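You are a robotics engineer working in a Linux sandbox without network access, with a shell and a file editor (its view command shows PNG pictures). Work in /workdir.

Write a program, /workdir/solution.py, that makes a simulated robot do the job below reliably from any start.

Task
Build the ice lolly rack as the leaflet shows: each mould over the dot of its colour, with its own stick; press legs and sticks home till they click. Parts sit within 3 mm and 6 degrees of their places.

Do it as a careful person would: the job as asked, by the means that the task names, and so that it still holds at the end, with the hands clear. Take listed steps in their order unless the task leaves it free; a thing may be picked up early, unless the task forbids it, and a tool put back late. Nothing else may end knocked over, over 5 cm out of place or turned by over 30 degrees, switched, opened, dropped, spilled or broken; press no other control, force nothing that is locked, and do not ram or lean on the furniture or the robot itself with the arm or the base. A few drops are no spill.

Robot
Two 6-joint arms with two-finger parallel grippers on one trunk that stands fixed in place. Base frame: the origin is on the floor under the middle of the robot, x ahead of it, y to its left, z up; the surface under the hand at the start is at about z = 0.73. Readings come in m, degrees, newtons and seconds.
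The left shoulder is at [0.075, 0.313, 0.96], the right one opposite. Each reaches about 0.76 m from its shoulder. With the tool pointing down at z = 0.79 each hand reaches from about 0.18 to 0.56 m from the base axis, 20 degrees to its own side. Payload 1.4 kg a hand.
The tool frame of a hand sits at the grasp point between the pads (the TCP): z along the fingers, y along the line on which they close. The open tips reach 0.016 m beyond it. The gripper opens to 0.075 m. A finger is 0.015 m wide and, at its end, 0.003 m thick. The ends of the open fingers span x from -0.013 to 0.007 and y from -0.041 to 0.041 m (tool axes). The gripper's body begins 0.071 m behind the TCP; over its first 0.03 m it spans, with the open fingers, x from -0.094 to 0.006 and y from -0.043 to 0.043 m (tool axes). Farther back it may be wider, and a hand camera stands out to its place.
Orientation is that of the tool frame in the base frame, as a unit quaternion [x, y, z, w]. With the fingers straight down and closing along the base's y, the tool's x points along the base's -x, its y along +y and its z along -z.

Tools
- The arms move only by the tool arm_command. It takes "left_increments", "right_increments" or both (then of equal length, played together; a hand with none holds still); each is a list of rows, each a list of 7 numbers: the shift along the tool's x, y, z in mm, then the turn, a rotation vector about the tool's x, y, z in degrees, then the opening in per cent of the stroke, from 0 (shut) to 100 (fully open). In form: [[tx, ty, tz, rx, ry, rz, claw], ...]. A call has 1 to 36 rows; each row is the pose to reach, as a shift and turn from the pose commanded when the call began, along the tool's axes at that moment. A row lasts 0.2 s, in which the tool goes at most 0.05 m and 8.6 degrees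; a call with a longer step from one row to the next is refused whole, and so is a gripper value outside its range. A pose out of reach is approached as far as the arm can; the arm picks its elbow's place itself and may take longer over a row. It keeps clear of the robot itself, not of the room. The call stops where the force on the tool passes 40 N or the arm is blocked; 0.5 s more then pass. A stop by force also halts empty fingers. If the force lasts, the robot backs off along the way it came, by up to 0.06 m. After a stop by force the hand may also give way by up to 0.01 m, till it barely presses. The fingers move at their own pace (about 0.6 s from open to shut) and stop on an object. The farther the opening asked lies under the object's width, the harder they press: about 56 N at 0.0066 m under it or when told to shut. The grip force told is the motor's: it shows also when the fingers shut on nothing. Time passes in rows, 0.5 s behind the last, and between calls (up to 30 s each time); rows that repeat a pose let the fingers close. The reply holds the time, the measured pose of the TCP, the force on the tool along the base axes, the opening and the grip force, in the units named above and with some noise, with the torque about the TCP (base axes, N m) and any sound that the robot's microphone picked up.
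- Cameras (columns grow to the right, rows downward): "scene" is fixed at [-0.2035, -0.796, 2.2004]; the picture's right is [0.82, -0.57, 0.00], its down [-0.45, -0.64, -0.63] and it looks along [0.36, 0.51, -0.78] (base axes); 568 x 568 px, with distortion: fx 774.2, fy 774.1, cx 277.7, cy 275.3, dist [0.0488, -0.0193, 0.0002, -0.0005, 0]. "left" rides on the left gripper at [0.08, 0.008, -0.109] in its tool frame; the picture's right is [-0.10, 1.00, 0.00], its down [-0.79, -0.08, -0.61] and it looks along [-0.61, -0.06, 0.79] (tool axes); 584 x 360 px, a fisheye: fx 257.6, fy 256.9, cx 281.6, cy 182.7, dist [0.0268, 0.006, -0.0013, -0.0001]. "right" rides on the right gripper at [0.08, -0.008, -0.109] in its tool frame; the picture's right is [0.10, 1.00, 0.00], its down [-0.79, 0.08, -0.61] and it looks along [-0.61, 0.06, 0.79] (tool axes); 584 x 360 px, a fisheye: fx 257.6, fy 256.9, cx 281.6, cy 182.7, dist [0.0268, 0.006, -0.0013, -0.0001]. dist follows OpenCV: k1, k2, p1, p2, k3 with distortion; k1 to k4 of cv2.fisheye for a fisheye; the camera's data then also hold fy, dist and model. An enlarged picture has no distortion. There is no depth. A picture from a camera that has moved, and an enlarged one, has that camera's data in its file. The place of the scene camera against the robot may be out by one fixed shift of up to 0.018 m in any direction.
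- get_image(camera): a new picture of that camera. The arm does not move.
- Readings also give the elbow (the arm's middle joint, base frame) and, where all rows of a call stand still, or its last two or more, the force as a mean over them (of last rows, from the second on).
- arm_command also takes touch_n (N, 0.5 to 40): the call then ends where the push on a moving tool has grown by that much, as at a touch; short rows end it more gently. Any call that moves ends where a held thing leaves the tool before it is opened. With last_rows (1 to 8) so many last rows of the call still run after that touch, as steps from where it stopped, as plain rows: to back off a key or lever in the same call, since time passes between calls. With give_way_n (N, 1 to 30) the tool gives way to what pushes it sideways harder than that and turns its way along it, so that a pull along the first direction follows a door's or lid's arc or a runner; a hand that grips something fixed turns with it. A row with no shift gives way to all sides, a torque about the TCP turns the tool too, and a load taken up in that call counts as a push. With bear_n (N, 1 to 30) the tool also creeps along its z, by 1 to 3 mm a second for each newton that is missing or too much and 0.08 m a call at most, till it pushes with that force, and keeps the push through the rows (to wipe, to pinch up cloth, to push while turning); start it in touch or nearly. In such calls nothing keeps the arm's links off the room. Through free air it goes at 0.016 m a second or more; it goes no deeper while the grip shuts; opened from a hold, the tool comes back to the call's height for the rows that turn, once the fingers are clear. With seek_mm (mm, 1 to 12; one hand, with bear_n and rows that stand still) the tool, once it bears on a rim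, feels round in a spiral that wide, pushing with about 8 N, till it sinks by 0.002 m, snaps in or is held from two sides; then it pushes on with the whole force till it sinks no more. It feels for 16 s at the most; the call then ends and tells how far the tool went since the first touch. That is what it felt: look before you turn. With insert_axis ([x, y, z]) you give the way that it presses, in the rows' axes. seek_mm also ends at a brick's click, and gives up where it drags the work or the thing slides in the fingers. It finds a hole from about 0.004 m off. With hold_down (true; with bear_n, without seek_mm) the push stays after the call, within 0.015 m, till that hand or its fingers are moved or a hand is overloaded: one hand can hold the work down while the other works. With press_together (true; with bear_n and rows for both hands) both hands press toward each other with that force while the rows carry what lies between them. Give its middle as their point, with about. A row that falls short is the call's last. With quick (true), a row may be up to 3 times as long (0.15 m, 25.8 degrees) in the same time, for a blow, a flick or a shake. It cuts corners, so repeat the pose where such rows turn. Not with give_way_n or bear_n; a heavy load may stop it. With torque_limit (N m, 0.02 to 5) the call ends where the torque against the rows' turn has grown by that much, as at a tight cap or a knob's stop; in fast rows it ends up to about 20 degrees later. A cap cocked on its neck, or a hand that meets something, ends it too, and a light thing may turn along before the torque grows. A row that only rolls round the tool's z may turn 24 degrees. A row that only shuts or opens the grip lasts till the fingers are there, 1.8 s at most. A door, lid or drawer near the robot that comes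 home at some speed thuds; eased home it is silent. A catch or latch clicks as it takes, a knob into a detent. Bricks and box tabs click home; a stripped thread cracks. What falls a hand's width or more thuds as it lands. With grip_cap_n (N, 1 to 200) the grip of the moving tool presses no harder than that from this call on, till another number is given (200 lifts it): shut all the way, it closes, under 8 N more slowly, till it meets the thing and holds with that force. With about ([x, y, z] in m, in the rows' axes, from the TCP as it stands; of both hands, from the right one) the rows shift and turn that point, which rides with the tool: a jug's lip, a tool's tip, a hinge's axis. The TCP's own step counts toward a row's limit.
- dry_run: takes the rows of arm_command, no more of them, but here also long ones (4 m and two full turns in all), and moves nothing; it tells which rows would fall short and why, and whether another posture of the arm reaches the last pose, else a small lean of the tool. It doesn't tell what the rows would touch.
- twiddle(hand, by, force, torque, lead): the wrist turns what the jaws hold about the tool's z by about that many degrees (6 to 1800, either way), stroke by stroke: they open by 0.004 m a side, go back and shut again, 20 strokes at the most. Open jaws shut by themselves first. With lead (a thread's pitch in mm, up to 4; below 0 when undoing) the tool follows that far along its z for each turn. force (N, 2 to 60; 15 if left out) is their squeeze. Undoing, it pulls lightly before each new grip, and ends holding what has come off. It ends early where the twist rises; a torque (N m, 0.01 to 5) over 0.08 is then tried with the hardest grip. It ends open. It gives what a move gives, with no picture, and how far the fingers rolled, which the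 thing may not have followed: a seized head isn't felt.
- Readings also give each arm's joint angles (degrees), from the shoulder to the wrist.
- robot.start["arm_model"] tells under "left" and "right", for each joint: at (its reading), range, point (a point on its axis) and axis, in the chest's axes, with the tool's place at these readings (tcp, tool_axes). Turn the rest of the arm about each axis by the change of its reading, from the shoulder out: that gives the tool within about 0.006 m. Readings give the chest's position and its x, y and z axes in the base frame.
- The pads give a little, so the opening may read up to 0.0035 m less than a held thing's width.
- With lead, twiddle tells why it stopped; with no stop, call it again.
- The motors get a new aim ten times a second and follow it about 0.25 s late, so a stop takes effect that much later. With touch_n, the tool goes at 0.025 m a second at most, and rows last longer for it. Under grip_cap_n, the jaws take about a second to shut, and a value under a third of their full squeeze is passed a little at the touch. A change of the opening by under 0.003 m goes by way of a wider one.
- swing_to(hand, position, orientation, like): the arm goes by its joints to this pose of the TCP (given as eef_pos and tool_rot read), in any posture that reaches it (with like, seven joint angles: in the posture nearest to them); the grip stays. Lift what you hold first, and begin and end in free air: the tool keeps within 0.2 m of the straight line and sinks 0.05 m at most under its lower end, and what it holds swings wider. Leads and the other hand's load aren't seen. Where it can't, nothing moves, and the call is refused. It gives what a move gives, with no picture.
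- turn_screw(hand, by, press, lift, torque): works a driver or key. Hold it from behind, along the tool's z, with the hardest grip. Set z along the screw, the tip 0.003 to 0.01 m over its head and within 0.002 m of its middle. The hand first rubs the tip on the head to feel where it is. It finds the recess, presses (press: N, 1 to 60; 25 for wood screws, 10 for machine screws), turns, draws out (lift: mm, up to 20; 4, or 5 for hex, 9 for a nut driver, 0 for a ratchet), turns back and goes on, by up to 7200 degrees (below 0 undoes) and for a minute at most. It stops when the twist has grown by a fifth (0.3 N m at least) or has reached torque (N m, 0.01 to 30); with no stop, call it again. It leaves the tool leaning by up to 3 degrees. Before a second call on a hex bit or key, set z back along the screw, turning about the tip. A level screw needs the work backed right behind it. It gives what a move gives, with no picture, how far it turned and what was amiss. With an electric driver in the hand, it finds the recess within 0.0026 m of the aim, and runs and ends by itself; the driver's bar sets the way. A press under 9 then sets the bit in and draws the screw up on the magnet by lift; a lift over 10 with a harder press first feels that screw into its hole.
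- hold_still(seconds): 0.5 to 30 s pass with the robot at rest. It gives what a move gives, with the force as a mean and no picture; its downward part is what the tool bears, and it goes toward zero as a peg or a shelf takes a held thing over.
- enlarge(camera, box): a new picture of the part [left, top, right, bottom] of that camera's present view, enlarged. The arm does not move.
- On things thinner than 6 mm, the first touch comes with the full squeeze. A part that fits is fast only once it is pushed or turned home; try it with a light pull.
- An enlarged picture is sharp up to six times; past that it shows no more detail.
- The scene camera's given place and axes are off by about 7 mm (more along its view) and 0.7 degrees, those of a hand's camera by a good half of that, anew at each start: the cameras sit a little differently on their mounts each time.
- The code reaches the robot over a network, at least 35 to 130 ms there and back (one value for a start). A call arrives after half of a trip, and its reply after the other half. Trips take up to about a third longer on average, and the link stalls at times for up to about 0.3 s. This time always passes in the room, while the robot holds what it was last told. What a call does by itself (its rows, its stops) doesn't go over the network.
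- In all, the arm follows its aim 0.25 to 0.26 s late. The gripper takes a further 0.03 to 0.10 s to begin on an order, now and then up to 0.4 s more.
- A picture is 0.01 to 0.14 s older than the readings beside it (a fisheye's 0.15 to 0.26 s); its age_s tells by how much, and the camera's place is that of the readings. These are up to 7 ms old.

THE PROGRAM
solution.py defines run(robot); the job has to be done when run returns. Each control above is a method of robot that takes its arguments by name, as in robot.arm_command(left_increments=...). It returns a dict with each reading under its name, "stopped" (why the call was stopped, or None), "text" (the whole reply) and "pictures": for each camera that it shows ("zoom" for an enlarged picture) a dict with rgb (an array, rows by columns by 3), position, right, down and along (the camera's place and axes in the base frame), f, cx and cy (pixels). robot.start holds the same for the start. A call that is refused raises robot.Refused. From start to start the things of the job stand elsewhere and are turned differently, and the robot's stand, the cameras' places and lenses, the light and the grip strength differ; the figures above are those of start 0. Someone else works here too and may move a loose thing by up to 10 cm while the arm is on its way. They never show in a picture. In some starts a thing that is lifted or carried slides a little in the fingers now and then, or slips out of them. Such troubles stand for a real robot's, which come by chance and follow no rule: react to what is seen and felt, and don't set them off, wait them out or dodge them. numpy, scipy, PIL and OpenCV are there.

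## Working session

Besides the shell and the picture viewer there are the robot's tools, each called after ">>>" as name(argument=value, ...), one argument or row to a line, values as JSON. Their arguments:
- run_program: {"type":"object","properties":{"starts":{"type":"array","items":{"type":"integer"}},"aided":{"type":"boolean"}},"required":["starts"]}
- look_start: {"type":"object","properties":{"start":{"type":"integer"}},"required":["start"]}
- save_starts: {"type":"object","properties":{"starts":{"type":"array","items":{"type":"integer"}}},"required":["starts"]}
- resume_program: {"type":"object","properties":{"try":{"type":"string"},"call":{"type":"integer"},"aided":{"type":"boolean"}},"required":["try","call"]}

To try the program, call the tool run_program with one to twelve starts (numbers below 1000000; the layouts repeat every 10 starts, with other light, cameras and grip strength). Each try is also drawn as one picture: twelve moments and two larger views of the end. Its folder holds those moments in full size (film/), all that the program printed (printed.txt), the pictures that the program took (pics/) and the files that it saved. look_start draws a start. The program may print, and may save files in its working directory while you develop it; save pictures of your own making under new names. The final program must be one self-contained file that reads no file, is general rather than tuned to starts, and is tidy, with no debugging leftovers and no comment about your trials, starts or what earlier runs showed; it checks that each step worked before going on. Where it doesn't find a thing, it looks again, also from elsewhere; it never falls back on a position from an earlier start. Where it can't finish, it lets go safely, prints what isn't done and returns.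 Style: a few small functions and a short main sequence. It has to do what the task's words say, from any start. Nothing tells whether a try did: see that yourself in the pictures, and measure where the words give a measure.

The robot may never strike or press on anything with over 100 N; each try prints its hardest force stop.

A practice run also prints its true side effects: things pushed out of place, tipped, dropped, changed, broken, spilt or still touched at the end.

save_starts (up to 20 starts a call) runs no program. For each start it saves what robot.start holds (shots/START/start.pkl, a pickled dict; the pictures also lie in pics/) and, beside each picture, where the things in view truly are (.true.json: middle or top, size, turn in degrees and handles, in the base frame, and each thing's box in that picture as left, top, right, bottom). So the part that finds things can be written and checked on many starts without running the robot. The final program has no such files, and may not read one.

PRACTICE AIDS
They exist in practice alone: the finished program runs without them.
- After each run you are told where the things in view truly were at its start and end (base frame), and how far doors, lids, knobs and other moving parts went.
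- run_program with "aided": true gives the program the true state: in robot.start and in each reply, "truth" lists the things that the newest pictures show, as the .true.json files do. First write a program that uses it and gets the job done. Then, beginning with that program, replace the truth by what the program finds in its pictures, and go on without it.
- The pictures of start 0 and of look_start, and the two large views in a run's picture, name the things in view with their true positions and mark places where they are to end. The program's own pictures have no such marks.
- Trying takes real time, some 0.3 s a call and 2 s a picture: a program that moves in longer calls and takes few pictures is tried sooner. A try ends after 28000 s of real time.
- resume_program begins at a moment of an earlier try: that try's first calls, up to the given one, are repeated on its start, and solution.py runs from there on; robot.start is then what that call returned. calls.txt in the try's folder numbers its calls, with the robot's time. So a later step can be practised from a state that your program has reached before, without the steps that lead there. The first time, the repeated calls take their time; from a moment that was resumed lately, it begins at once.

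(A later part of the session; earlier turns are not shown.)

```bash
cd /workdir && cat src/a_geom.py src/b_*.py src/c_*.py
```

```text
import contextlib
import copy
import functools
from itertools import islice
from typing import NamedTuple

import cv2
import numpy as np
from scipy import ndimage
from scipy.linalg import block_diag
from scipy.optimize import least_squares, linear_sum_assignment
from scipy.spatial.distance import cdist
from scipy.spatial.transform import Rotation

# ---------------------------------------------------------------- poses

X, Y, Z = np.eye(3)


def length(v):
    return np.linalg.norm(v, axis=-1)


def unit(v):
    return v / np.maximum(length(v), 1e-12)[..., None]


def pose(shift=(0, 0, 0), turn=(0, 0, 0)):
    """A 4x4 pose from a shift and a rotation (a matrix, or a rotation vector in degrees)."""
    T = np.eye(4)
    turn = np.asarray(turn, float)
    T[:3, :3] = turn if turn.ndim == 2 else cv2.Rodrigues(np.radians(turn))[0]
    T[:3, 3] = shift
    return T


def inv(T):
    return np.linalg.inv(T)


def carry(T, points):
    """The points moved by the pose T, or by each of a stack of poses."""
    points = np.asarray(points, float)
    if T.ndim == 2:
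        return points @ T[:3, :3].T + T[:3, 3]
    return points @ np.swapaxes(T[..., :3, :3], -1, -2) + T[..., None, :3, 3]


def turn_of(T):
    """The rotation vector of a pose, in degrees."""
    return Rotation.from_matrix(T[..., :3, :3]).as_rotvec(degrees=True)


def nudge(step):
    """The pose for a step of three shifts in mm and three turns in degrees."""
    return pose(np.asarray(step[:3]) / 1000, step[3:])


def step_of(T):
    return np.concatenate([T[..., :3, 3] * 1000, turn_of(T)], -1)


def shifted(T, by):
    """The pose T shifted along the room's axes."""
    move = np.zeros(np.shape(by)[:-1] + (4, 4))
    move[..., :3, 3] = by
    return T + move


def gap(A, B):
    """Distance and angle between two poses."""
    D = inv(A) @ B
    return length(D[..., :3, 3]), length(turn_of(D))


def line(A, B, step=0.01, degrees=3):
    """Poses along the straight way from A to B, without A."""
    far, angle = gap(A, B)
    count = int(max(far / step, angle / degrees)) + 1
    return np.array([A @ nudge(step_of(inv(A) @ B) * (k + 1) / count) for k in range(count)])


def spin(axis, degrees):
    """Poses that turn about the x, y or z axis (0, 1, 2)."""
    a = np.radians(np.asarray(degrees, float))
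    T = np.broadcast_to(np.eye(4), a.shape + (4, 4)).copy()
    i, j = (axis + 1) % 3, (axis + 2) % 3
    T[..., i, i] = T[..., j, j] = np.cos(a)
    T[..., j, i] = np.sin(a)
    T[..., i, j] = -np.sin(a)
    return T


# ---------------------------------------------------------------- the arms

SIDE = {"left": 1, "right": -1}
SHOULDER = {hand: np.array([0.06, 0.3 * side, 0.96]) for hand, side in SIDE.items()}
JOINT_MIN = np.array([-148, -88, 2, -88, -88, -118.0])
JOINT_MAX = np.array([148, 118, 160, 88, 88, 118.0])
UPPER_ARM, FOREARM, WRIST = 0.264, np.array([0.245, 0, 0.06]), 0.074
WRIST_TO_TCP, TCP_TO_CAMERA = np.array([0.044, 0, 0.1663]), np.array([0.088, 0, -0.121])
LINK_WEIGHTS = [(0, (0, 0, 0)), (1.4, (0, 0, 0.13)), (1.0, (0.12, 0, 0.05)), (0.45, (0.02, 0, -0.05)),
                (0.35, (0, 0, -0.02)), (0.8, (0.01, 0, 0.08))]
JOINT_AXES = (Z, Y, Y, Y, -X, Z)
JOINT_GIVE = np.degrees(1 / np.array([80, 80, 80, 10, 10, 10]))
POINTING_DOWN = np.diag([-1.0, 1, -1, 1])


def joints_of(hand, reply):
    """The six joint angles, with the same signs for both arms."""
    a, s = reply[hand + "_joint angles"], -SIDE[hand]
    return np.array([s * a[0], a[1], a[3], a[4], s * (a[5] - 90), s * a[6]])


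def link_frames(hand, q):
    """The frames of the six joints and of the tool."""
    q = np.asarray(q, float)
    f1 = pose(SHOULDER[hand]) @ spin(2, q[..., 0])
    f2 = f1 @ pose((0.02, 0, 0)) @ spin(1, q[..., 1])
    f3 = f2 @ pose((0, 0, UPPER_ARM)) @ spin(1, q[..., 2] - 90)
    f4 = f3 @ pose(FOREARM) @ spin(1, q[..., 3] - 90)
    f5 = f4 @ pose((0, 0, -WRIST)) @ spin(0, -q[..., 4])
    f6 = f5 @ POINTING_DOWN @ spin(2, q[..., 5])
    return f1, f2, f3, f4, f5, f6, f6 @ pose(WRIST_TO_TCP)


def forward(hand, q):
    return link_frames(hand, q)[-1]


def inverse(hand, T, offsets=np.zeros(6)):
    """The joint angles for tool poses, and the degrees they keep from their ends (under 0: no reach)."""
    w = T[..., :3, 3] - T[..., :3, :3] @ WRIST_TO_TCP - SHOULDER[hand]
    q1 = np.degrees(np.arctan2(w[..., 1], w[..., 0]))
    M = spin(2, -q1) @ T
    q5 = -np.degrees(np.arcsin(np.clip(M[..., 1, 2], -1, 1)))
    pitch = np.arctan2(-M[..., 0, 2], -M[..., 2, 2])
    N = POINTING_DOWN @ spin(0, q5) @ spin(1, -np.degrees(pitch)) @ M
    q6 = np.degrees(np.arctan2(N[..., 1, 0], N[..., 0, 0]))
    r = np.hypot(w[..., 0], w[..., 1]) - 0.02 + WRIST * np.sin(pitch)
    h = w[..., 2] + WRIST * np.cos(pitch)
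    fore = np.linalg.norm(FOREARM)
    c = (r * r + h * h - UPPER_ARM ** 2 - fore ** 2) / (2 * UPPER_ARM * fore)
    bend = np.arccos(np.clip(c, -1, 1))
    q2 = np.degrees(np.arctan2(r, h) - np.arctan2(fore * np.sin(bend), UPPER_ARM + fore * np.cos(bend)))
    q3 = np.degrees(bend + np.arctan2(FOREARM[2], FOREARM[0]))
    q4 = (np.degrees(pitch) - q2 - q3) % 360 - 180
    q = np.stack([q1, q2, q3, q4, q5, q6], -1)
    camera = (spin(1, -q2) @ pose((-0.02, 0, 0)) @ spin(2, -q1) @ shifted(T, -SHOULDER[hand]) @ (*TCP_TO_CAMERA, 1))[..., :3]
    from_upper_arm = length(camera - camera.clip((0, 0, -0.07), (0, 0, UPPER_ARM)))
    spare = np.min([np.minimum(q - offsets - JOINT_MIN, JOINT_MAX - q + offsets).min(-1),
                    np.degrees(bend) - offsets[2] - 8, (from_upper_arm - 0.07) / 0.003], 0)
    return q, np.where(c < 1, spare, -10 - 100 * (c - 1))


def tool_of(hand, reply):
    return pose(reply[hand + "_eef_pos"], Rotation.from_quat(reply[hand + "_tool_rot"]).as_matrix())


def push_torques(hand, q, point, force):
    """The joint torques with which a point in the tool's frame pushes with a force."""
    frames = link_frames(hand, q)
    at = frames[-1][..., :3, :3] @ point + frames[-1][..., :3, 3]
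    return np.stack([(np.cross(at - F[..., :3, 3], force) * (F[..., :3, :3] @ axis)).sum(-1)
                     for F, axis in zip(frames, JOINT_AXES)], -1)


def weight_torques(hand, q):
    """The torque of the arm's own weight on each joint."""
    frames, torques, mass, moment = link_frames(hand, q), [], 0, 0
    for F, axis, (kg, middle) in list(zip(frames, JOINT_AXES, LINK_WEIGHTS))[::-1]:
        mass, moment = mass + kg, moment + kg * (F[..., :3, :3] @ middle + F[..., :3, 3])
        torques.append((np.cross(moment - mass * F[..., :3, 3], -9.81 * Z) * (F[..., :3, :3] @ axis)).sum(-1))
    return np.stack(torques[::-1], -1)


# ---------------------------------------------------------------- pictures

OCTAGON = spin(2, np.arange(0, 360, 45))[:, :2, 0]


def camera_of(picture):
    u, _, vt = np.linalg.svd(np.array([picture[k] for k in ("right", "down", "along")]).T)
    return pose(picture["position"], u @ vt)


def sample(image, pixels):
    pixels = pixels.astype(np.float32)
    return cv2.remap(image, pixels[..., 0], pixels[..., 1], cv2.INTER_LINEAR, borderMode=cv2.BORDER_REPLICATE)


class View:
    """A picture with its lens, the pose of its camera, and the depth of the robot's own body in it."""

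    def __init__(self, picture, T, balls=(), white=230):
        self.rgb, self.T, self.white, self.maps = picture["rgb"], T, white, {}
        self.size = np.array(self.rgb.shape[1::-1])
        self.f = np.array([picture["f"], picture.get("fy", picture["f"])])
        self.centre = np.array([picture["cx"], picture["cy"]])
        self.dist = picture["dist"] if picture.get("model") == "fisheye" else None
        self.smooth = cv2.GaussianBlur(self.rgb.astype(np.float32), (0, 0), 0.8)
        self.depth = self.depth_of(balls)

    def depth_of(self, balls):
        depth, balls = np.full(self.size[::-1], 9, np.float32), carry_balls(inv(self.T), np.reshape(balls, (-1, 4)))
        for ball in balls[np.argsort(-length(balls[:, :3]))]:
            across = unit(np.cross(ball[:3], (1, 0.01, 0)))
            rim = ball[:3] + (1.3 * ball[3] + 0.001) * OCTAGON @ [across, np.cross(unit(ball[:3]), across)]
            if rim[:, 2].min() > 0.015:
                cv2.fillConvexPoly(depth, np.rint(self.lens(rim)).astype(np.int32), float(length(ball[:3])))
        return depth

    def lens(self, p):
        """Pixels of points given in the camera's frame."""
        if self.dist is None:
            return p[..., :2] / np.maximum(p[..., 2:], 1e-4) * self.f + self.centre
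        k, r = self.dist, np.maximum(np.hypot(p[..., 0], p[..., 1]), 1e-9)
        t = np.minimum(np.arctan2(r, p[..., 2]), 1.7)
        s = t * t
        return p[..., :2] * (t * (1 + s * (k[0] + s * (k[1] + s * (k[2] + s * k[3])))) / r)[..., None] * self.f + self.centre

    def pixels(self, points):
        return self.lens(carry(inv(self.T), points))

    def shows(self, points, pixels):
        """Which points lie in the picture and not behind the robot."""
        held = pixels.clip(4, self.size - 5)
        column, row = np.moveaxis(held.astype(int), -1, 0)
        return (held == pixels).all(-1) & (length(points - self.T[:3, 3]) < self.depth[row, column])

    def without(self, things, but=None):
        """This picture with the things blotted out, but for pixels with a certain look."""
        view, mask = copy.copy(self), np.zeros(self.depth.shape, np.uint8)
        for T, shape in things:
            for solid in shape.solids:
                corners = carry(inv(self.T) @ T, solid.corners)
                corners = corners[corners[:, 2] > 0.2 * length(corners)]
                if len(corners):
                    cv2.fillConvexPoly(mask, cv2.convexHull(np.rint(self.lens(corners)).astype(np.int32)), 1)
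        view.depth = np.where(mask & (self.likeness(but) < 0.4 if but else 1), 0, self.depth)
        return view

    def likeness(self, look):
        """How much each pixel looks like that colour or material, from 0 to 1."""
        if look not in self.maps:
            self.maps[look] = likeness(self.smooth / self.white, look).astype(np.float32)
        return self.maps[look]


def ramp(value, low, high):
    return ((value - low) / (high - low)).clip(0, 1)


def likeness(rgb, look):
    if look == "white":
        return rgb.min(2).clip(0, 1)
    hue, saturation, value = cv2.split(cv2.cvtColor(rgb, cv2.COLOR_RGB2HSV))
    if look == "grey":
        return ramp(saturation, 0.36, 0.08) * ramp(value, 1.4, 0.5) * ramp(value, 0.04, 0.1)
    dull, lowest, highest = COLOURS[look]
    hue = (hue - lowest[0] + 180) % 360 + lowest[0] - 180
    low, high = (np.interp(saturation, (0.3, 0.52, 0.7, 1), bound) for bound in (lowest, highest))
    return ramp(np.minimum(hue - low, high - hue), -2, 1) * ramp(saturation, 0.7 * dull, 1.2 * dull) * ramp(value, 0.03, 0.08)


# The least saturation of each colour, and its lowest and highest hue at the saturations 0.3, 0.52, 0.7 and 1.
COLOURS = {"red": (0.3, (-14, -12, -10, -8), (8, 13, 12, 6)), "orange": (0.28, (14, 16, 15, 9), (24, 24, 32, 29)),
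           "yellow": (0.36, (44, 37, 35, 33), (62, 60, 58, 55)), "green": (0.2, (62, 66, 80, 90), (150, 150, 150, 150)),
           "blue": (0.3, (216, 213, 212, 212), (250, 242, 242, 242)), "purple": (0.17, (256, 254, 254, 254), (345, 310, 300, 300))}


# ---------------------------------------------------------------- shapes (sizes in mm, frames in m)

BEVELS = unit(np.array([(x, y, z) for x in (-1, 0, 1) for y in (-1, 0, 1) for z in (-1, 0, 1) if x or y or z], float))


def ring(size, radius, z, at=(0, 0), like=None):
    """Points round a level rectangle with round corners, and their outward directions."""
    counts = [int(np.clip((s - 2 * radius) / (2.0 if s < 100 else 4.0), 2, 80)) for s in like or size]
    points, outward = [], []
    for k in range(4):
        out, along = np.rint(spin(2, 90 * k)[:3, :2].T)
        reach, half, n = size[k % 2] / 2, size[1 - k % 2] / 2 - radius, counts[1 - k % 2]
        for s in (np.arange(n) + 0.5) / n * 2 - 1:
            points.append(out * reach + along * half * s)
            outward.append(out)
        for a in np.radians([0, 22.5, 45, 67.5, 90]):
            outward.append(out * np.cos(a) + along * np.sin(a))
            points.append(out * (reach - radius) + along * half + outward[-1] * radius)
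    return (np.array(points) + (*at, z)) / 1000, np.array(outward)


class Block:
    """A convex solid between two level rectangles with round corners."""

    def __init__(self, z0, z1, size, top=None, radius=0.5, at=(0, 0)):
        self.low, self.out = ring(size, radius, z0, at)
        self.high = ring(top or size, radius, z1, at, like=size)[0]
        self.along = np.cross(Z, self.out)
        self.side = unit(np.cross(self.along, self.high - self.low))
        self.corners = np.vstack([self.low, self.high])
        self.normals = np.unique(np.vstack([self.side, BEVELS]).round(4), axis=0)
        self.offsets = (self.corners @ self.normals.T).max(0)
        self.box = np.array([(x, y, z) for x in (0, 1) for y in (0, 1) for z in (0, 1)]) \
            * np.ptp(self.corners, axis=0) + self.corners.min(0)

    def distance(self, points):
        return (points @ self.normals.T - self.offsets).max(-1)

    def crossed(self, eye, points, grow=0.0, beyond=1.0):
        """Which of the lines from the eye to the points (or so many times as far) pass through the solid."""
        start = (self.offsets + grow - self.normals @ eye)[:, None]
        rate = self.normals @ (points - eye).T
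        t = start / np.where(np.abs(rate) < 1e-12, 1e-12, rate)
        return np.where(rate < 0, t, 0).max(0) < np.minimum(np.where(rate >= 0, t, beyond).min(0), beyond)

    def edges(self, eye):
        """Points on the outline seen from the eye, with the outline's direction and its outward side."""
        facing = ((eye - self.low) * self.side).sum(1) > 0
        found = []
        for rim, up in ((self.high, Z), (self.low, -Z)):
            pick = facing != ((eye - rim[0]) @ up > 0)
            found.append((rim[pick], self.along[pick], self.side[pick] + up))
        count = int((self.high[0, 2] - self.low[0, 2]) / 0.002)
        share = (np.arange(count) + 0.5)[:, None] / max(1, count)
        for i in np.flatnonzero(facing != np.roll(facing, 1)):
            rise = self.high[i] - self.low[i]
            found.append((self.low[i] + share * rise, share * 0 + unit(rise), share * 0 + self.side[i] + self.side[i - 1]))
        return [np.vstack(column) for column in zip(*found)]

    def skin(self):
        """Points on the solid's sides, with their outward directions."""
        count = int((self.high[0, 2] - self.low[0, 2]) / 0.007) + 2
        return np.linspace(self.low, self.high, count).reshape(-1, 3), np.tile(self.out, (count, 1))


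def box(x, y, z):
    return Block(*z, (x[1] - x[0], y[1] - y[0]), at=(np.mean(x), np.mean(y)))


def thinned(points, spacing):
    """The indices of one point in each cell of a grid."""
    return np.unique(np.rint(points / spacing), axis=0, return_index=True)[1]


class Shape:
    """A thing made of solids. If it has rims, those of its top face are what is looked for in pictures."""

    def __init__(self, solids, rims=(), holes=()):
        self.solids = solids
        self.corners = np.vstack([s.corners for s in solids])
        self.middle = (self.corners.min(0) + self.corners.max(0)) / 2
        self.radius = length(self.corners - self.middle).max()
        self.balls = np.insert(self.skin(0.007)[0], 3, 0, axis=1)
        self.rim = [np.vstack(column) for column in zip(*(list(rims) + [(p, -n) for p, n in holes]))]

    def points(self, T, wider=0.0):
        """Points on the skin of the shape at the pose T, or so much farther out."""
        points = self.balls[:, :3]
        return carry(T, points + wider * unit(points - self.middle))

    def distance(self, points):
        return np.min([solid.distance(points) for solid in self.solids], 0)

    def skin(self, spacing):
        points, out = (np.vstack(column) for column in zip(*(solid.skin() for solid in self.solids)))
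        keep = thinned(points, spacing)
        return points[keep], out[keep]

    def edges(self, eye):
        if self.rim:
            points, out = self.rim
            keep = eye[2] - points[:, 2] > 0.12 * length(eye - points)
            return points[keep], np.cross(Z, out[keep]), out[keep]
        found = []
        for solid in self.solids:
            points, along, out = solid.edges(eye)
            free = np.ones(len(points), bool)
            for other in self.solids:
                if other is not solid:
                    free &= ~other.crossed(eye, points, 0.0003, 9)
            found.append((points[free], along[free], out[free]))
        return [np.vstack(column) for column in zip(*found)]


def solids_near(things, low, high):
    """The solids of the things, a list of (pose, shape), that reach into a box; each with its own box."""
    for T, shape in things:
        for solid in shape.solids:
            corners = carry(T, solid.box)
            if (corners.min(0) < high).all() and (corners.max(0) > low).all():
                yield inv(T), solid, corners.min(0), corners.max(0)


def clearance(balls, things, others=(), most=0.03):
    """How far each set of balls (x, y, z, radius) keeps from the things and from other balls, up to the most."""
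    flat = balls.reshape(-1, 4)
    centre, reach = flat[:, :3], flat[:, 3:] + most
    lows, highs, free = (centre - reach).T.copy(), (centre + reach).T.copy(), np.full(len(flat), most)

    def within(low, high):
        return np.flatnonzero(((highs > low[:, None]) & (lows < high[:, None])).all(0))

    for back, solid, low, high in solids_near(things, lows.min(1), highs.max(1)):
        i = within(low, high)
        free[i] = np.minimum(free[i], solid.distance(carry(back, centre[i])) - flat[i, 3])
    for k in range(0, len(others), 25):
        group = others[k:k + 25]
        i = within((group[:, :3] - group[:, 3:]).min(0), (group[:, :3] + group[:, 3:]).max(0))
        free[i] = np.minimum(free[i], (cdist(centre[i], group[:, :3]) - group[:, 3]).min(1) - flat[i, 3])
    return free.reshape(balls.shape[:-1]).min(-1)


def hidden(things, eye, points, grow=0.0015):
    """Which points lie behind one of the things."""
    behind = np.zeros(len(points), bool)
    span = np.vstack([points, eye])
    for back, solid, _, _ in solids_near(things, span.min(0), span.max(0)):
        behind |= solid.crossed(carry(back, eye), carry(back, points), grow)
    return behind


def shaded(balls, eye, points):
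    """Which points lie behind one of the balls."""
    ways = points - eye
    share = ((balls[:, :3] - eye) @ ways.T / (ways ** 2).sum(1)).clip(0, 1)
    return (length(eye + share[..., None] * ways - balls[:, None, :3]) < balls[:, 3:] + 0.002).any(0)
```

```bash
cd /workdir && cat src/d_model.py src/e_fit.py
```

```text
# ---------------------------------------------------------------- the parts, the furniture and the robot's body

HOLE_Y = [100, 60, 20, -20, -60, -100]
DOT_X, SLOT_Y = -37.9, 137
BOARD_Z, TABLE_Z = -17, -28

# The room's frame lies in the middle of the rack base's top face, with x across it and the dots on the side of -x.
BASE = Shape([Block(-17, 0, (91.7, 303.6), radius=12.5)],
             rims=[ring((91.7, 303.6), 12.5, 0)],
             holes=[ring((58.4, 242.3), 7.7, 0)] + [ring((37, 9.1), 1, 0, (0, y)) for y in (SLOT_Y, -SLOT_Y)]
             + [ring((9.6, 9.6), 4.8, 0.5, (DOT_X, y)) for y in HOLE_Y])
PLATE = Shape([Block(-6, 0, (56, 298), radius=8.5)],
              rims=[ring((56, 298), 8.5, 0)],
              holes=[ring((40.7, 25.1), 5, 0, (0, y)) for y in HOLE_Y]
              + [ring((21.3, 9.7), 1, 0, (0, y)) for y in (SLOT_Y, -SLOT_Y)])
PAN = Shape([Block(0, 23, (56, 240), radius=7)], rims=[ring((56, 240), 7, 23)])
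LEG = Shape([Block(-12, 0, (36, 8), radius=1), Block(0, 70, (56, 8), radius=1), Block(70, 84, (20, 8), radius=1)])
MOULD = Shape([Block(-65, -63, (32, 16), (34, 18), radius=6), Block(-63, 0, (34, 18), (40, 23.6), radius=6.5),
               Block(0, 2.4, (48, 30), radius=7), Block(2.4, 15, (39.8, 23.9), radius=6)])
STICK = Shape([Block(-58, -5.8, (11.9, 2.6), radius=0.8), Block(-5.8, 0, (33, 17), radius=4),
               Block(0, 2.8, (46, 28), radius=7), Block(2.8, 36.3, (20, 9.6), radius=4),
               Block(36.3, 37.8, (20, 9.6), (18, 7.6), radius=3.5)])


def wooden_rack(x, side):
    posts = [box(x, sorted(side * np.array(y)), (BOARD_Z, 48)) for y in ((164, 170), (421, 427))]
    rails = [box(edge, sorted((side * 164, side * 427)), (39, 48)) for edge in ((x[0], x[0] + 8), (x[1] - 8, x[1]))]
    return posts + rails


GROUND = [(pose(), Shape([box((-230, 900), (-790, 900), (-80, TABLE_Z)), box((-190, 152), (-432, 432), (-40, BOARD_Z))]))]
WOODWORK = [(pose(), Shape(wooden_rack((77, 123), -1) + wooden_rack((74, 126), 1)
                           + [Block(BOARD_Z, -3, (62, 9), at=(-80, y + side)) for y in (255, 335) for side in (9.5, -9.5)]
                           + [Block(BOARD_Z, -3, (12, 28), at=(x, y)) for y in (255, 335) for x in (-105, -55)]
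                           + [Block(BOARD_Z, -5, (70, 10), at=(-125, y)) for y in (120, -120)]))]
BASKETS = Shape([Block(TABLE_Z, 31, (360, 226), (386, 250), 14, (12, 602)), box((-150, 190), (510, 700), (31, 50)),
                 box((380, 700), (-350, 350), (TABLE_Z, 70)), box((200, 380), (-210, 210), (TABLE_Z, 30))])
LEAFLET = (pose((0.16, 0, TABLE_Z / 1000), (0, 30, 0)), Shape([box((0, 15), (-212, 212), (0, 315))]))
PALE_THINGS = [(pose(), BASKETS), LEAFLET]
UNSEEN_PARTS = [(pose(), Shape([box((-200, 350), (-700, 600), (TABLE_Z, 85))]))]
STAND = Shape([box((-200, 160), (-420, 420), (810, 870)), box((-60, 60), (-60, 60), (870, 1700))])


def row_of_balls(a, b, radius):
    count = int(length(np.subtract(a, b)) / (1.5 * radius) + 1.8)
    return np.c_[np.linspace(a, b, count), np.full(count, radius)] / 1000


def finger_balls():
    """The finger on the side of +y, with the grip shut."""
    rows = []
    for z in (14.4, 11.5, 8, 4, -1, -7, -14, -22, -31, -41, -52):
        r = np.interp(z, (-50, -10, 16), (12.5, 4.5, 1.5))
        back = np.interp(z, (-50, -38, -22, 16), (-97, -56, -37, -3))
        rows.append(row_of_balls((7 - r, r, z), (back + r, r, z), r))
    return np.vstack(rows)


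FINGER = finger_balls()
PALM = np.vstack([row_of_balls((-3, y, -75), (-89, y, -75), 14) for y in (-33, -11, 11, 33)]
                 + [row_of_balls((-44, 0, -100), (-44, 0, -190), 32), row_of_balls((-84, 0, -97), (-84, 0, -97), 20)])
CAMERA = {hand: np.vstack([row_of_balls((-10, 0, -124), (70, 7 * side, -124), 8), [(*TCP_TO_CAMERA + 0.009 * side * Y, 0.018)]])
          for hand, side in SIDE.items()}
LINK_BALLS = {1: row_of_balls((0, 0, 110), (0, 0, 264), 50), 2: row_of_balls((0, 0, 55), (245, 0, 60), 48),
              4: row_of_balls((-10, 0, 0), (80, 0, 0), 37)}


def carry_balls(T, balls):
    centres = carry(T, balls[..., :3])
    return np.concatenate([centres, np.broadcast_to(balls[..., 3:], centres.shape[:-1] + (1,))], -1)


def finger_pair(opening):
    """The balls of both fingers for an opening, or for each of several."""
    finger = FINGER + np.asarray(opening)[..., None, None] * (0, 0.5, 0, 0)
    return np.concatenate([finger, finger * (1, -1, 1, 1)], -2)


# ---------------------------------------------------------------- fitting shapes to pictures

def outline(view, shape, T, things=()):
    """The shape's edge points in this picture (in the room, in pixels, their normals) and how many more are covered."""
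    eye = view.T[:3, 3]
    points, along, out = shape.edges(carry(inv(T), eye))
    points = carry(T, points)
    keep = view.shows(points, view.pixels(points))
    covered = hidden(things, eye, points[keep])
    keep[keep] = ~covered
    points, along, out = points[keep], along[keep] @ T[:3, :3].T, out[keep] @ T[:3, :3].T
    pixels = view.pixels(points)
    normal = unit(view.pixels(points + 1e-4 * along) - pixels)[:, ::-1] * (1, -1)
    normal *= np.sign(((view.pixels(points + 1e-4 * out) - pixels) * normal).sum(1, keepdims=True))
    return points, pixels, normal, covered.sum()


def nearest_edges(view, look, pixels, normal, reach):
    """How far along each normal the picture has an edge with that look on its inner side, and if it has one."""
    steps = np.arange(-reach - 2, reach + 3)
    line = pixels[:, None] + steps[:, None] * normal[:, None]
    rgb, like = sample(view.smooth, line), sample(view.likeness(look), line)
    slope = np.linalg.norm(rgb[:, 3:-1] - rgb[:, 1:-3], axis=2)
    drop = (like[:, :-4] - like[:, 4:]).clip(0)
    score = np.sqrt(slope) * drop * np.exp(-0.7 * (steps[2:-2] / reach) ** 2)
    peak = (slope[:, 1:-1] >= slope[:, :-2]) & (slope[:, 1:-1] > slope[:, 2:])
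    k, i = np.argmax(score[:, 1:-1] * peak, 1) + 1, np.arange(len(pixels))
    before, top, after = slope[i, k - 1], slope[i, k], slope[i, k + 1]
    offset = k - reach + 0.5 * (after - before) / np.maximum(2 * top - before - after, 1e-3)
    return offset, peak[i, k - 1] & (top > 5) & (drop[i, k] > 0.08)


class Match(NamedTuple):
    """A pose, the share of the outline that pictures show there, and its covariance in mm and degrees."""
    pose: np.ndarray
    score: float
    doubt: np.ndarray = np.eye(6) * 1e4

    def blur(self, points):
        """How unsure the worst of some points in the room is."""
        moves = (carry(self.pose @ SMALL_STEPS @ inv(self.pose), points) - points) / 0.01
        return np.sqrt(np.einsum("ipk,ij,jpk->p", moves, self.doubt, moves).max())


SMALL_STEPS = np.array([nudge(step) for step in 0.01 * np.eye(6)])
CAMERA_DOUBT, OUTLINE_DOUBT = 0.0006, 0.0007


def fit(shape, look, T, views, spread, reach=0.006, things=()):
    """Move the pose T till the shape's outline lies on the edges in the pictures, each of which may shift a little.

    spread is how far it may be off: mm and degrees along and about its own axes, or a covariance.
    """
    scales = np.array([view.f[0] / length(carry(T, shape.middle) - view.T[:3, 3]) for view in views])
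    prior = block_diag(inv(np.diag(np.square(spread, dtype=float)) if np.ndim(spread) == 1 else spread),
                       np.diag(np.repeat(CAMERA_DOUBT * scales, 2) ** -2))
    start, shifts = T, np.zeros((len(views), 2))
    for width in (reach, reach, reach / 2, reach / 2, reach / 4, reach / 4, 0, 0):
        rows, seen, met = [], 0, 0
        for view, scale, shift, which in zip(views, scales, shifts, np.eye(len(views))):
            points, pixels, normal, covered = outline(view, shape, T, things)
            seen += len(points) + 0.2 * covered
            if len(points) < 10:
                continue
            span = int(np.clip(max(width, 2 * OUTLINE_DOUBT) * scale, 3, 60))
            offset, found = nearest_edges(view, look, pixels + shift, normal, span)
            slope = ((view.pixels(carry(T @ SMALL_STEPS @ inv(T), points)) - pixels) * normal).sum(2).T / 0.01
            noise = np.full(len(offset), max(span / 4, 0.6))
            rows.append(np.c_[slope, np.kron(which, normal), offset, noise][found])
            met += (found & (np.abs(offset) < max(1.0, OUTLINE_DOUBT * scale))).sum()
        if sum(map(len, rows)) < 10:
            return Match(start, 0.0)
        J, miss, noise = np.split(np.vstack(rows), [-2, -1], axis=1)
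        drift, step = np.r_[step_of(inv(start) @ T), shifts.ravel()], np.zeros(len(prior))
        for _ in range(5):
            weight = 0.15 / (noise ** 2 + (miss - J @ step[:, None]) ** 2)
            doubt = inv(J.T @ (J * weight) + prior)
            step = doubt @ ((J * weight * miss).sum(0) - prior @ drift)
        T, shifts = T @ nudge(step[:6]), shifts + step[6:].reshape(-1, 2)
    return Match(T, met / seen, doubt[:6, :6])


def evidence(look, views, grid):
    """How much each point of a grid has that look, on average over the pictures that show it."""
    flat = grid.reshape(grid.shape[0], -1, 3)
    total, count = 0, 0.2
    for view in views:
        pixels = view.pixels(flat)
        shown = view.shows(flat, pixels)
        total, count = total + shown * sample(view.likeness(look), pixels), count + shown
    return (total / count).reshape(grid.shape[:3])


def lattice(low, high, cell):
    return np.stack(np.meshgrid(*(np.arange(a, b + cell / 2, cell) for a, b in zip(low, high)), indexing="ij"), -1)


def hot_spots(look, views, low, high, count):
    """The places in a box round which most has that look."""
    grid = lattice(low, high, 0.008)
    volume = evidence(look, views, grid) ** 3
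    heat = ndimage.gaussian_filter(volume, 1) - ndimage.gaussian_filter(volume, (4, 4, 1))
    peaks = (heat == ndimage.maximum_filter(heat, 9)) & (heat > 0.003)
    return grid[peaks][np.argsort(-heat[peaks])[:count]]


def guesses(shape, look, views, turns, low, high, count, things=(), cell=0.005):
    """The poses, with the shape's middle in a box and one of the turns, that suit the pictures best."""
    if shape.rim:
        points, out = (column[thinned(shape.rim[0], 0.014)] for column in shape.rim)
    else:
        points, out = shape.skin(shape.radius / 5)
    halo = points + 0.006 * out
    probes = np.vstack([points - 0.003 * out, halo if shape.rim else halo[shape.distance(halo) > 0.004]])
    weights = np.where(np.arange(len(probes)) < len(points), 1 / len(points), -0.7 / (len(probes) - len(points)))
    turns = turns @ pose(-shape.middle)
    offsets = np.rint(carry(turns, probes) / cell).astype(int)
    before, after = offsets.min((0, 1)).clip(None, 0), offsets.max((0, 1)).clip(0)
    spots = lattice((0, 0, 0), np.rint(np.subtract(high, low) / cell), 1).reshape(-1, 3).astype(int)
    volume = evidence(look, views, lattice(before, spots[-1] + after, 1) * cell + low).astype(np.float32)
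    stride = np.array(volume.strides) // volume.itemsize
    volume, index = volume.ravel(), (spots - before) @ stride
    keep = np.argsort(-ndimage.uniform_filter(volume[index].reshape(spots[-1] + 1), 3).ravel())
    keep = keep if shape.rim else keep[:int(4e7 / offsets[..., 0].size)]
    spots, index = spots[keep], index[keep]
    scores = np.array([weights.astype(np.float32) @ volume[index + steps[:, None]] for steps in offsets @ stride])
    best = np.unravel_index(np.argsort(-scores.ravel())[:4000], scores.shape)
    poses, found = shifted(turns[best[0]], spots[best[1]] * cell + low), []
    if things:
        hover = clearance(carry_balls(poses, shape.balls), things, most=0.01)
        poses = poses[(hover > -0.0085) & (hover < 0.008)]
    while len(poses) and len(found) < count:
        found.append(poses[0])
        marks = carry(poses, shape.solids[0].box)
        apart = [length(marks[:, order] - marks[0]).max(1) for order in (range(8), (6, 7, 4, 5, 2, 3, 0, 1))]
        poses = poses[np.minimum(*apart) > 0.018]
    return found


def best_fit(shape, look, starts, views, spread, things=(), reaches=(0.008,), enough=0.9):
    """The best of the fits from several first guesses."""
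    best = Match(None, -1.0)
    for T in starts:
        for reach in reaches:
            best = better(best, fit(shape, look, T, views, spread, reach, things))
            if best.score > enough:
                return best
    return best


def better(first, second):
    return second if second.score > first.score else first
```

```bash
cd /workdir && cat src/f_arm.py src/g_room.py
```

```text
# ---------------------------------------------------------------- one arm, placed in the room by its own camera

class Trouble(Exception):
    """A step that did not work."""


class NoWay(Trouble):
    """A move that can't be planned."""


STROKE, PLAY = 0.075, 0.1
# An arm's errors: six joint offsets, six joints' give under weight, the shoulder's pose and the camera's pose.
USUAL_ERRORS = np.r_[[0] * 6, 0, 0.045, 0.025, 0.35, 0.7, 0.7, 0, 0, 0, 0, -1, 0, [0] * 6]
ERROR_SPREAD = np.r_[1, 1, 1, 3, 3, 3, 0.01, 0.01, 0.01, 0.08, 0.12, 0.3, 30, 30, 10, 0.7, 0.7, 5, [4] * 3, [0.4] * 3]


class Arm:
    def __init__(self, room, hand):
        self.room, self.hand = room, hand
        self.errors, self.sightings, self.white = USUAL_ERRORS, [], np.full(3, 230, np.float32)
        self.opening, self.load, self.in_hand = STROKE, None, None
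        start = room.robot.start
        self.aim, self.swivel = tool_of(hand, start), joints_of(hand, start)[0]
        self.mount = inv(self.aim) @ camera_of(start["pictures"][hand])
        self.fisheye = View(start["pictures"][hand], pose())

    # ---- where the arm is

    @property
    def read(self):
        """The joint angles as the motors tell them."""
        reply = self.room.reply
        return (joints_of(self.hand, reply) + inverse(self.hand, tool_of(self.hand, reply))[0]) / 2

    @property
    def geared(self):
        """The angles read, but for the first joint, which trails its motor by the play of its gear."""
        return np.r_[self.swivel, self.read[1:]]

    def slack(self, q, errors):
        """What the joints' errors, their give and their play add to the angles."""
        torques = weight_torques(self.hand, q)
        return errors[:6] + errors[6:12] * torques + PLAY * np.tanh(torques / 0.05) * (0, 0, 0, 1, 1, 0)

    def footing(self, errors):
        """The robot's frame in the room, as this arm's shoulder has it."""
        shoulder = pose(SHOULDER[self.hand])
        return self.room.robot_pose @ shoulder @ nudge(errors[12:18]) @ inv(shoulder)

    def camera_at(self, read, errors):
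        return self.footing(errors) @ forward(self.hand, read + self.slack(read, errors)) @ self.mount @ nudge(errors[18:])

    @property
    def q(self):
        """The true joint angles, with what the gears give under the arm's weight and its push."""
        read = self.read
        return self.geared + self.slack(read, self.errors) - self.errors[6:12] * (inverse(self.hand, self.aim)[0] - read) / JOINT_GIVE

    @property
    def tool(self):
        return self.tool_at(self.q)

    @property
    def width(self):
        return self.room.reply[self.hand + "_opening"]

    def tool_at(self, q):
        return self.footing(self.errors) @ forward(self.hand, q)

    def solve(self, T):
        """The joint angles for tool poses in the room, and how many degrees they have to spare."""
        return inverse(self.hand, inv(self.footing(self.errors)) @ T, self.errors[:6])

    def calibrate(self):
        """Fit the arm's errors to all the camera poses from which it has seen the base."""
        read, seen, weight = (np.array(column) for column in zip(*self.sightings))

        def misses(x):
            off = step_of(self.camera_at(read, USUAL_ERRORS + x * ERROR_SPREAD) @ inv(seen))
            return np.r_[(weight @ off[..., None]).ravel(), x]

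        x = least_squares(misses, (self.errors - USUAL_ERRORS) / ERROR_SPREAD, loss="soft_l1", f_scale=3).x
        self.errors = USUAL_ERRORS + x * ERROR_SPREAD

    def balls(self, q=None, opening=None):
        """The arm's body as balls, for one posture or several."""
        q = self.q if q is None else q
        frames = self.footing(self.errors) @ np.array(link_frames(self.hand, q))
        fingers = finger_pair(self.width if opening is None else opening)
        return np.concatenate([carry_balls(frames[-1], fingers), carry_balls(frames[-1], np.vstack([PALM, CAMERA[self.hand]]))]
                              + [carry_balls(frames[k], balls) for k, balls in LINK_BALLS.items()], -2)

    @property
    def other(self):
        return next(arm for arm in self.room.arms if arm is not self)

    @property
    def stand(self):
        return [(self.footing(self.errors), STAND)]

    def room_for(self, q, most=0.03):
        """How far the arm and what it holds keep from everything else in these postures."""
        balls = self.balls(q, max(self.opening, self.width))
        if self.load:
            balls = np.concatenate([balls, carry_balls(self.tool_at(q) @ self.in_hand, self.load.shape.balls)], -2)
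        return clearance(balls, self.room.things(self.load) + self.stand, self.other.balls(), most)

    # ---- moves

    def command(self, aims):
        """Send the motors through poses of the tool that lie a row apart."""
        claw = 100 * np.clip(self.opening / STROKE, 0, 1)
        for k in range(0, len(aims), 18):
            rows = [[round(float(value), 3) for value in (*row, claw)] for row in step_of(inv(self.aim) @ aims[k:k + 18])]
            reply = self.room.call("arm_command", **{self.hand + "_increments": rows})
            self.aim = self.aim @ nudge(rows[-1][:6])
            way, end = inverse(self.hand, aims[k:k + 18])[0][:, 0], self.read[0]
            for angle in (*way[np.abs(way - end) > 0.5], end):
                self.swivel = np.clip(self.swivel, angle - PLAY, angle + PLAY)
            if reply["stopped"] or "out of reach" in reply["text"]:
                note("STOPPED", self.hand, reply["stopped"], self.width)
                self.take_aim()
                if self.load and self.opening == 0 and self.width < 0.001:
                    self.lose()
                raise Trouble(f"the {self.hand} arm was stopped: {reply['stopped']}") if reply["stopped"] else NoWay(
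                    f"the {self.hand} arm falls short")

    def take_aim(self):
        """Count the next moves from where the arm is, so that it keeps the lag that it has."""
        self.aim = tool_of(self.hand, self.room.reply)

    def lose(self):
        """Note that the load has fallen, and look for it under the hand next."""
        part, self.load = self.load, None
        T = self.tool @ self.in_hand
        part.pose, part.score = shifted(T, -carry(T, part.shape.middle) * Z), 0.0
        raise Trouble(f"the {part.name} has left the hand")

    def follow(self, postures):
        """Go through postures that lie a row apart."""
        aims = forward(self.hand, postures - self.slack(postures - self.slack(postures, self.errors), self.errors))
        self.command(np.vstack([line(a, b, 0.045, 8.4) for a, b in zip([self.aim, *aims], [*aims, aims[-1]])]))

    def trace(self, poses, step=0.01):
        """Move the tool straight from pose to pose."""
        corners = [self.tool, *poses]
        self.follow(self.solve(np.vstack([line(a, b, step) for a, b in zip(corners, corners[1:])]))[0])

    def settle(self, T, within):
        """Make up for the joints' friction, so that the tool gets to a pose. Tells if nothing is in its way."""
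        for _ in range(4):
            if gap(self.tool, T)[0] > 0.006:
                return False
            self.take_aim()
            if gap(self.tool, T)[0] < within:
                break
            self.trace([T])
        return True

    def push(self, T, point, force, rows):
        """Aim so far beyond the pose T that, held up there, a point of the tool's frame pushes with a force."""
        q, aim = self.solve(T)[0], inverse(self.hand, self.aim)[0]
        torques = push_torques(self.hand, q, point, force @ self.footing(self.errors)[:3, :3])
        self.follow(np.linspace(aim + self.slack(aim, self.errors), q + (JOINT_GIVE + self.errors[6:12]) * torques, rows + 1)[1:])

    def set_opening(self, opening):
        self.opening = min(opening, STROKE)
        self.command(np.array([self.aim] * 3))

    def sweep(self, a, b):
        """Postures, a row apart, along the straight way of the joints."""
        way = np.linspace(a, b, int(np.abs(b - a).max()) + 2)
        far, angle = gap(*(forward(self.hand, part) for part in (way[:-1], way[1:])))
        rows = np.r_[0, np.cumsum(np.maximum(far / 0.028, angle / 7).clip(0.1))]
        share = np.interp(np.linspace(0, rows[-1], int(rows[-1]) + 2), rows, np.linspace(0, 1, len(way)))
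        return a + share[1:, None] * (b - a)

    def route(self, goal, margin):
        """Postures that lead to the goal without touching anything, by two turning points at the most."""
        start = self.q
        ends = np.array([start, goal])
        end_room, end_place = self.room_for(ends, margin), self.tool_at(ends)[:, :3, 3]
        end_spare = self.solve(self.tool_at(ends))[1].min()

        def clear(a, b):
            way = np.linspace(a, b, 2 * len(self.sweep(a, b)) + 1)
            poses = self.tool_at(way)
            least = np.minimum((end_room - 0.003 + 0.15 * cdist(poses[:, :3, 3], end_place)).min(1), margin)
            return self.solve(poses)[1].min() > min(end_spare - 0.5, 2) and all(self.room_for(way, margin) >= least)

        if clear(start, goal):
            return [goal]
        random = self.room.random
        points = np.linspace(start, goal, 600) + random.normal(size=(600, 6)) * random.uniform(5, 45, (600, 1))
        points = points[self.solve(self.tool_at(points))[1] > 5]
        points = points[(self.room_for(points, margin) >= margin) & (points > JOINT_MIN + 8).all(1)
                        & (points < JOINT_MAX - 8).all(1) & (points[:, 2] > 30)]
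        firsts, lasts = [], []
        for point in points[np.argsort(cdist(points, ends).sum(1))][:120]:
            first, last = clear(start, point), clear(point, goal)
            if first and last:
                return [point, goal]
            firsts, lasts = firsts + [point] * first, lasts + [point] * last
        for first, last in sorted(((a, b) for a in firsts for b in lasts), key=lambda ab: length(ab[0] - ab[1]))[:80]:
            if clear(first, last):
                return [first, last, goal]
        raise NoWay(f"the {self.hand} arm finds no free way")

    def travel(self, goal, margin=0.02):
        """Go through free air to a posture."""
        corners = [self.q] + self.route(goal, margin)
        self.follow(np.vstack([self.sweep(a, b) for a, b in zip(corners, corners[1:])]))
        if gap(self.tool, self.tool_at(goal))[0] > 0.015:
            raise Trouble(f"something holds the {self.hand} arm back")
        self.take_aim()

    def park(self):
        goal = np.array([55 * SIDE[self.hand], -20, 100, 80, 0, 0.0])
        if np.abs(self.q - goal).max() > 10:
            self.travel(goal)

    # ---- looking

    def look(self, points=None):
        """A picture by the hand's camera: all of it, or enlarged round some points."""
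        self.room.call("hold_still", seconds=0.5)
        if points is None:
            picture = self.room.call("get_image", camera=self.hand)["pictures"][self.hand]
        else:
            pixels, size = self.fisheye.lens(carry(inv(self.camera_at(self.geared, self.errors)), points)), self.fisheye.size
            low, high = pixels.min(0).clip(0, size - 60), pixels.max(0)
            frame = [int(value) for value in (*low, *high.clip(low + 60, size))]
            picture = self.room.call("enlarge", camera=self.hand, box=frame)["pictures"]["zoom"]
        return self.view_of(picture)

    def view_of(self, picture):
        return View(picture, self.camera_at(self.geared, self.errors), np.vstack([self.balls(), self.other.balls()]), self.white)

    def lookouts(self, middle, distances, margin, steepness, stray=0.0):
        """Free postures with the camera aimed at a point past the fingers, and the camera's places.

        stray is how far to the sides of the picture the point may be.
        """
        random, turns = self.room.random, np.tile(ANY_TURNS, (3, 1, 1))
        sight = unit(CLEAR_SIGHT + stray * random.uniform(-1, 1, (len(turns), 3)) * (0.3, 1, 0))
        sight = (turns[:, :3, :3] @ sight[..., None])[..., 0]
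        turns, sight = (column[sight[:, 2] < -steepness] for column in (turns, sight))
        eyes = middle - sight * random.uniform(*distances, (len(turns), 1))
        q, spare = self.solve(shifted(turns, eyes - turns[:, :3, :3] @ self.mount[:3, 3]))
        keep = random.permutation(np.flatnonzero(spare > 6))[:600]
        keep = keep[self.room_for(q[keep], margin) >= margin] if len(keep) else keep
        return q[keep], eyes[keep]


ANY_TURNS = np.array([pose(turn=R) for R in Rotation.random(9000, 1).as_matrix()])
CLEAR_SIGHT = unit(np.array([-0.28, 0, 1]))


# ---------------------------------------------------------------- the workplace

class Room:
    """The robot, its arms and the parts, all in the frame that the rack's base has at the start."""

    def __init__(self, robot):
        self.robot, self.reply, self.random = robot, robot.start, np.random.default_rng(0)
        self.robot_pose, self.fixed, self.parts, self.clicks = pose(), [], [], 0
        self.arms = [Arm(self, hand) for hand in SIDE]

    def call(self, name, **arguments):
        try:
            reply = getattr(self.robot, name)(**arguments)
        except self.robot.Refused as refusal:
            raise Trouble(f"{name} was refused: {refusal}") from refusal
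        self.reply = {**self.reply, **reply}
        heard = " ".join(line for line in reply["text"].splitlines() if line.startswith("heard"))
        self.clicks += heard.count("snap") - heard.count("pop")
        return self.reply

    @property
    def missing_clicks(self):
        """How many of the parts in place have not clicked, or have popped out again."""
        return sum(part.done and part.kind.clicks for part in self.parts) - self.clicks

    def things(self, *but):
        """Everything that stands in the room or is held, as (pose, shape)."""
        for arm in self.arms:
            if arm.load:
                arm.load.pose = arm.tool @ arm.in_hand
        return self.fixed + [(part.pose, part.shape) for part in self.parts if part.pose is not None and part not in but]

    def move_rack(self, change):
        """Shift the base and all that sits on it, keeping it level."""
        base = change @ self.parts[0].pose
        for part in self.parts:
            if part.done:
                part.pose = pose(base[:3, 3], (0, 0, turn_of(base)[2])) @ part.seat


def base_in(view, low, high, degrees):
    """The pose of the base in a picture, how much of its outline shows there, and how sure the pose is."""
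    starts = guesses(BASE, "white", [view], spin(2, np.arange(-degrees, degrees + 1, 3)), low, high, 8)
    starts = [T @ pose((0, y, 0)) for y in (0, 0.03, -0.03) for T in starts]
    return best_fit(BASE, "white", starts, [view], [25, 25, 25, 6, 6, 6], reaches=(0.008, 0.016))


def find_base(room):
    """Put the room's frame on the base, looking from several places if need be."""
    room.fixed = [(pose(), Shape([box((0, 1000), (-1000, 1000), (600, 860))]))]
    for x, y in ((0.33, 0.0), (0.3, 0.15), (0.25, -0.1)):
        for arm in room.arms:
            arm.other.park()
            arm.travel(arm.solve(pose((x, y * SIDE[arm.hand], 1.02)) @ spin(1, -8) @ POINTING_DOWN)[0])
            T, score, _ = base_in(arm.look(), (0.25, -0.3, 0.75), (0.65, 0.3, 0.75), 45)
            if score > 0.8:
                room.robot_pose = inv(pose((*T[:2, 3], 0.758), (0, 0, turn_of(T)[2])))
                room.fixed = GROUND + WOODWORK + PALE_THINGS + UNSEEN_PARTS
                return
    raise Trouble("the rack's base is not to be seen")


def sight_base(arm, wider):
    """Look at the base from where the hand is, and add that to the arm's calibration."""
    view = arm.look(BASE.corners + wider * np.sign(BASE.corners))
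    T, score, doubt = best_fit(BASE, "white", [pose()], [view], [25, 25, 25, 6, 6, 6], reaches=(0.008, 0.016))
    if score < 0.9:
        T, score, doubt = base_in(view, (-0.06, -0.06, -0.009), (0.06, 0.06, -0.009), 12)
    if score > 0.8:
        doubt = doubt + np.diag([0, 0, 0.2, 0.05, 0.05, 0.05]) ** 2
        arm.sightings.append((arm.geared, inv(T) @ view.T, np.linalg.cholesky(inv(doubt)).T))
        arm.calibrate()
        arm.white = np.median(sample(view.smooth, view.pixels(carry(T, ring((75, 255), 8, 0)[0]))[None])[0], 0)


def calibrate_arm(arm, count=11):
    """Look at the base from postures that differ as much as can be."""
    arm.other.park()
    tried = []
    while len(arm.sightings) < count:
        known = len(arm.sightings) > 2
        q, _ = arm.lookouts(np.zeros(3), (0.24, 0.36), 0.06 if known else 0.09, 0.6 if known else 0.9)
        if not len(q) or len(tried) > 2 * count:
            raise Trouble(f"the {arm.hand} camera does not get enough good pictures of the base")
        tried.append(q[cdist(q, tried).min(1).argmax() if known else length(q - arm.q).argmin() if not tried
                       else np.abs(cdist(q, tried).min(1) - 50).argmin()])
        with contextlib.suppress(NoWay):
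            arm.travel(tried[-1], 0.06)
            sight_base(arm, 0.015 if known else 0.04)


def survey(arm):
    """Pictures from above of the arm's half of the table."""
    arm.other.park()
    arm.set_opening(0.004)
    views = []
    for k, y in enumerate((0.03, 0.22, 0.4) if arm.hand == "left" else (-0.05, -0.23, -0.41, -0.59)):
        for x in (-0.11, 0.05, 0.2)[::(-1) ** k]:
            middle = np.array([x, y, BOARD_Z / 1000])
            q, eyes = arm.lookouts(middle, (0.28, 0.34), 0.04, 0.45)
            if len(q):
                with contextlib.suppress(NoWay):
                    arm.travel(q[np.argmin(length(q - arm.q) / 600 + length(unit(eyes - middle) - Z))], 0.04)
                    views.append(arm.look())
    return views


def dot_colours(views):
    """The colours of the dots on the base, from its +y end on."""
    dots = np.array([[[(DOT_X + dx, y + dy, 0) for dx in (-2, 0, 2) for dy in (-2, 0, 2)] for y in HOLE_Y]]) / 1000
    votes = np.array([evidence(colour, showing(views, np.zeros(3), 0.45), dots)[0].mean(1) for colour in COLOURS])
    return [list(COLOURS)[k] for k in linear_sum_assignment(-votes.T)[1]]
```

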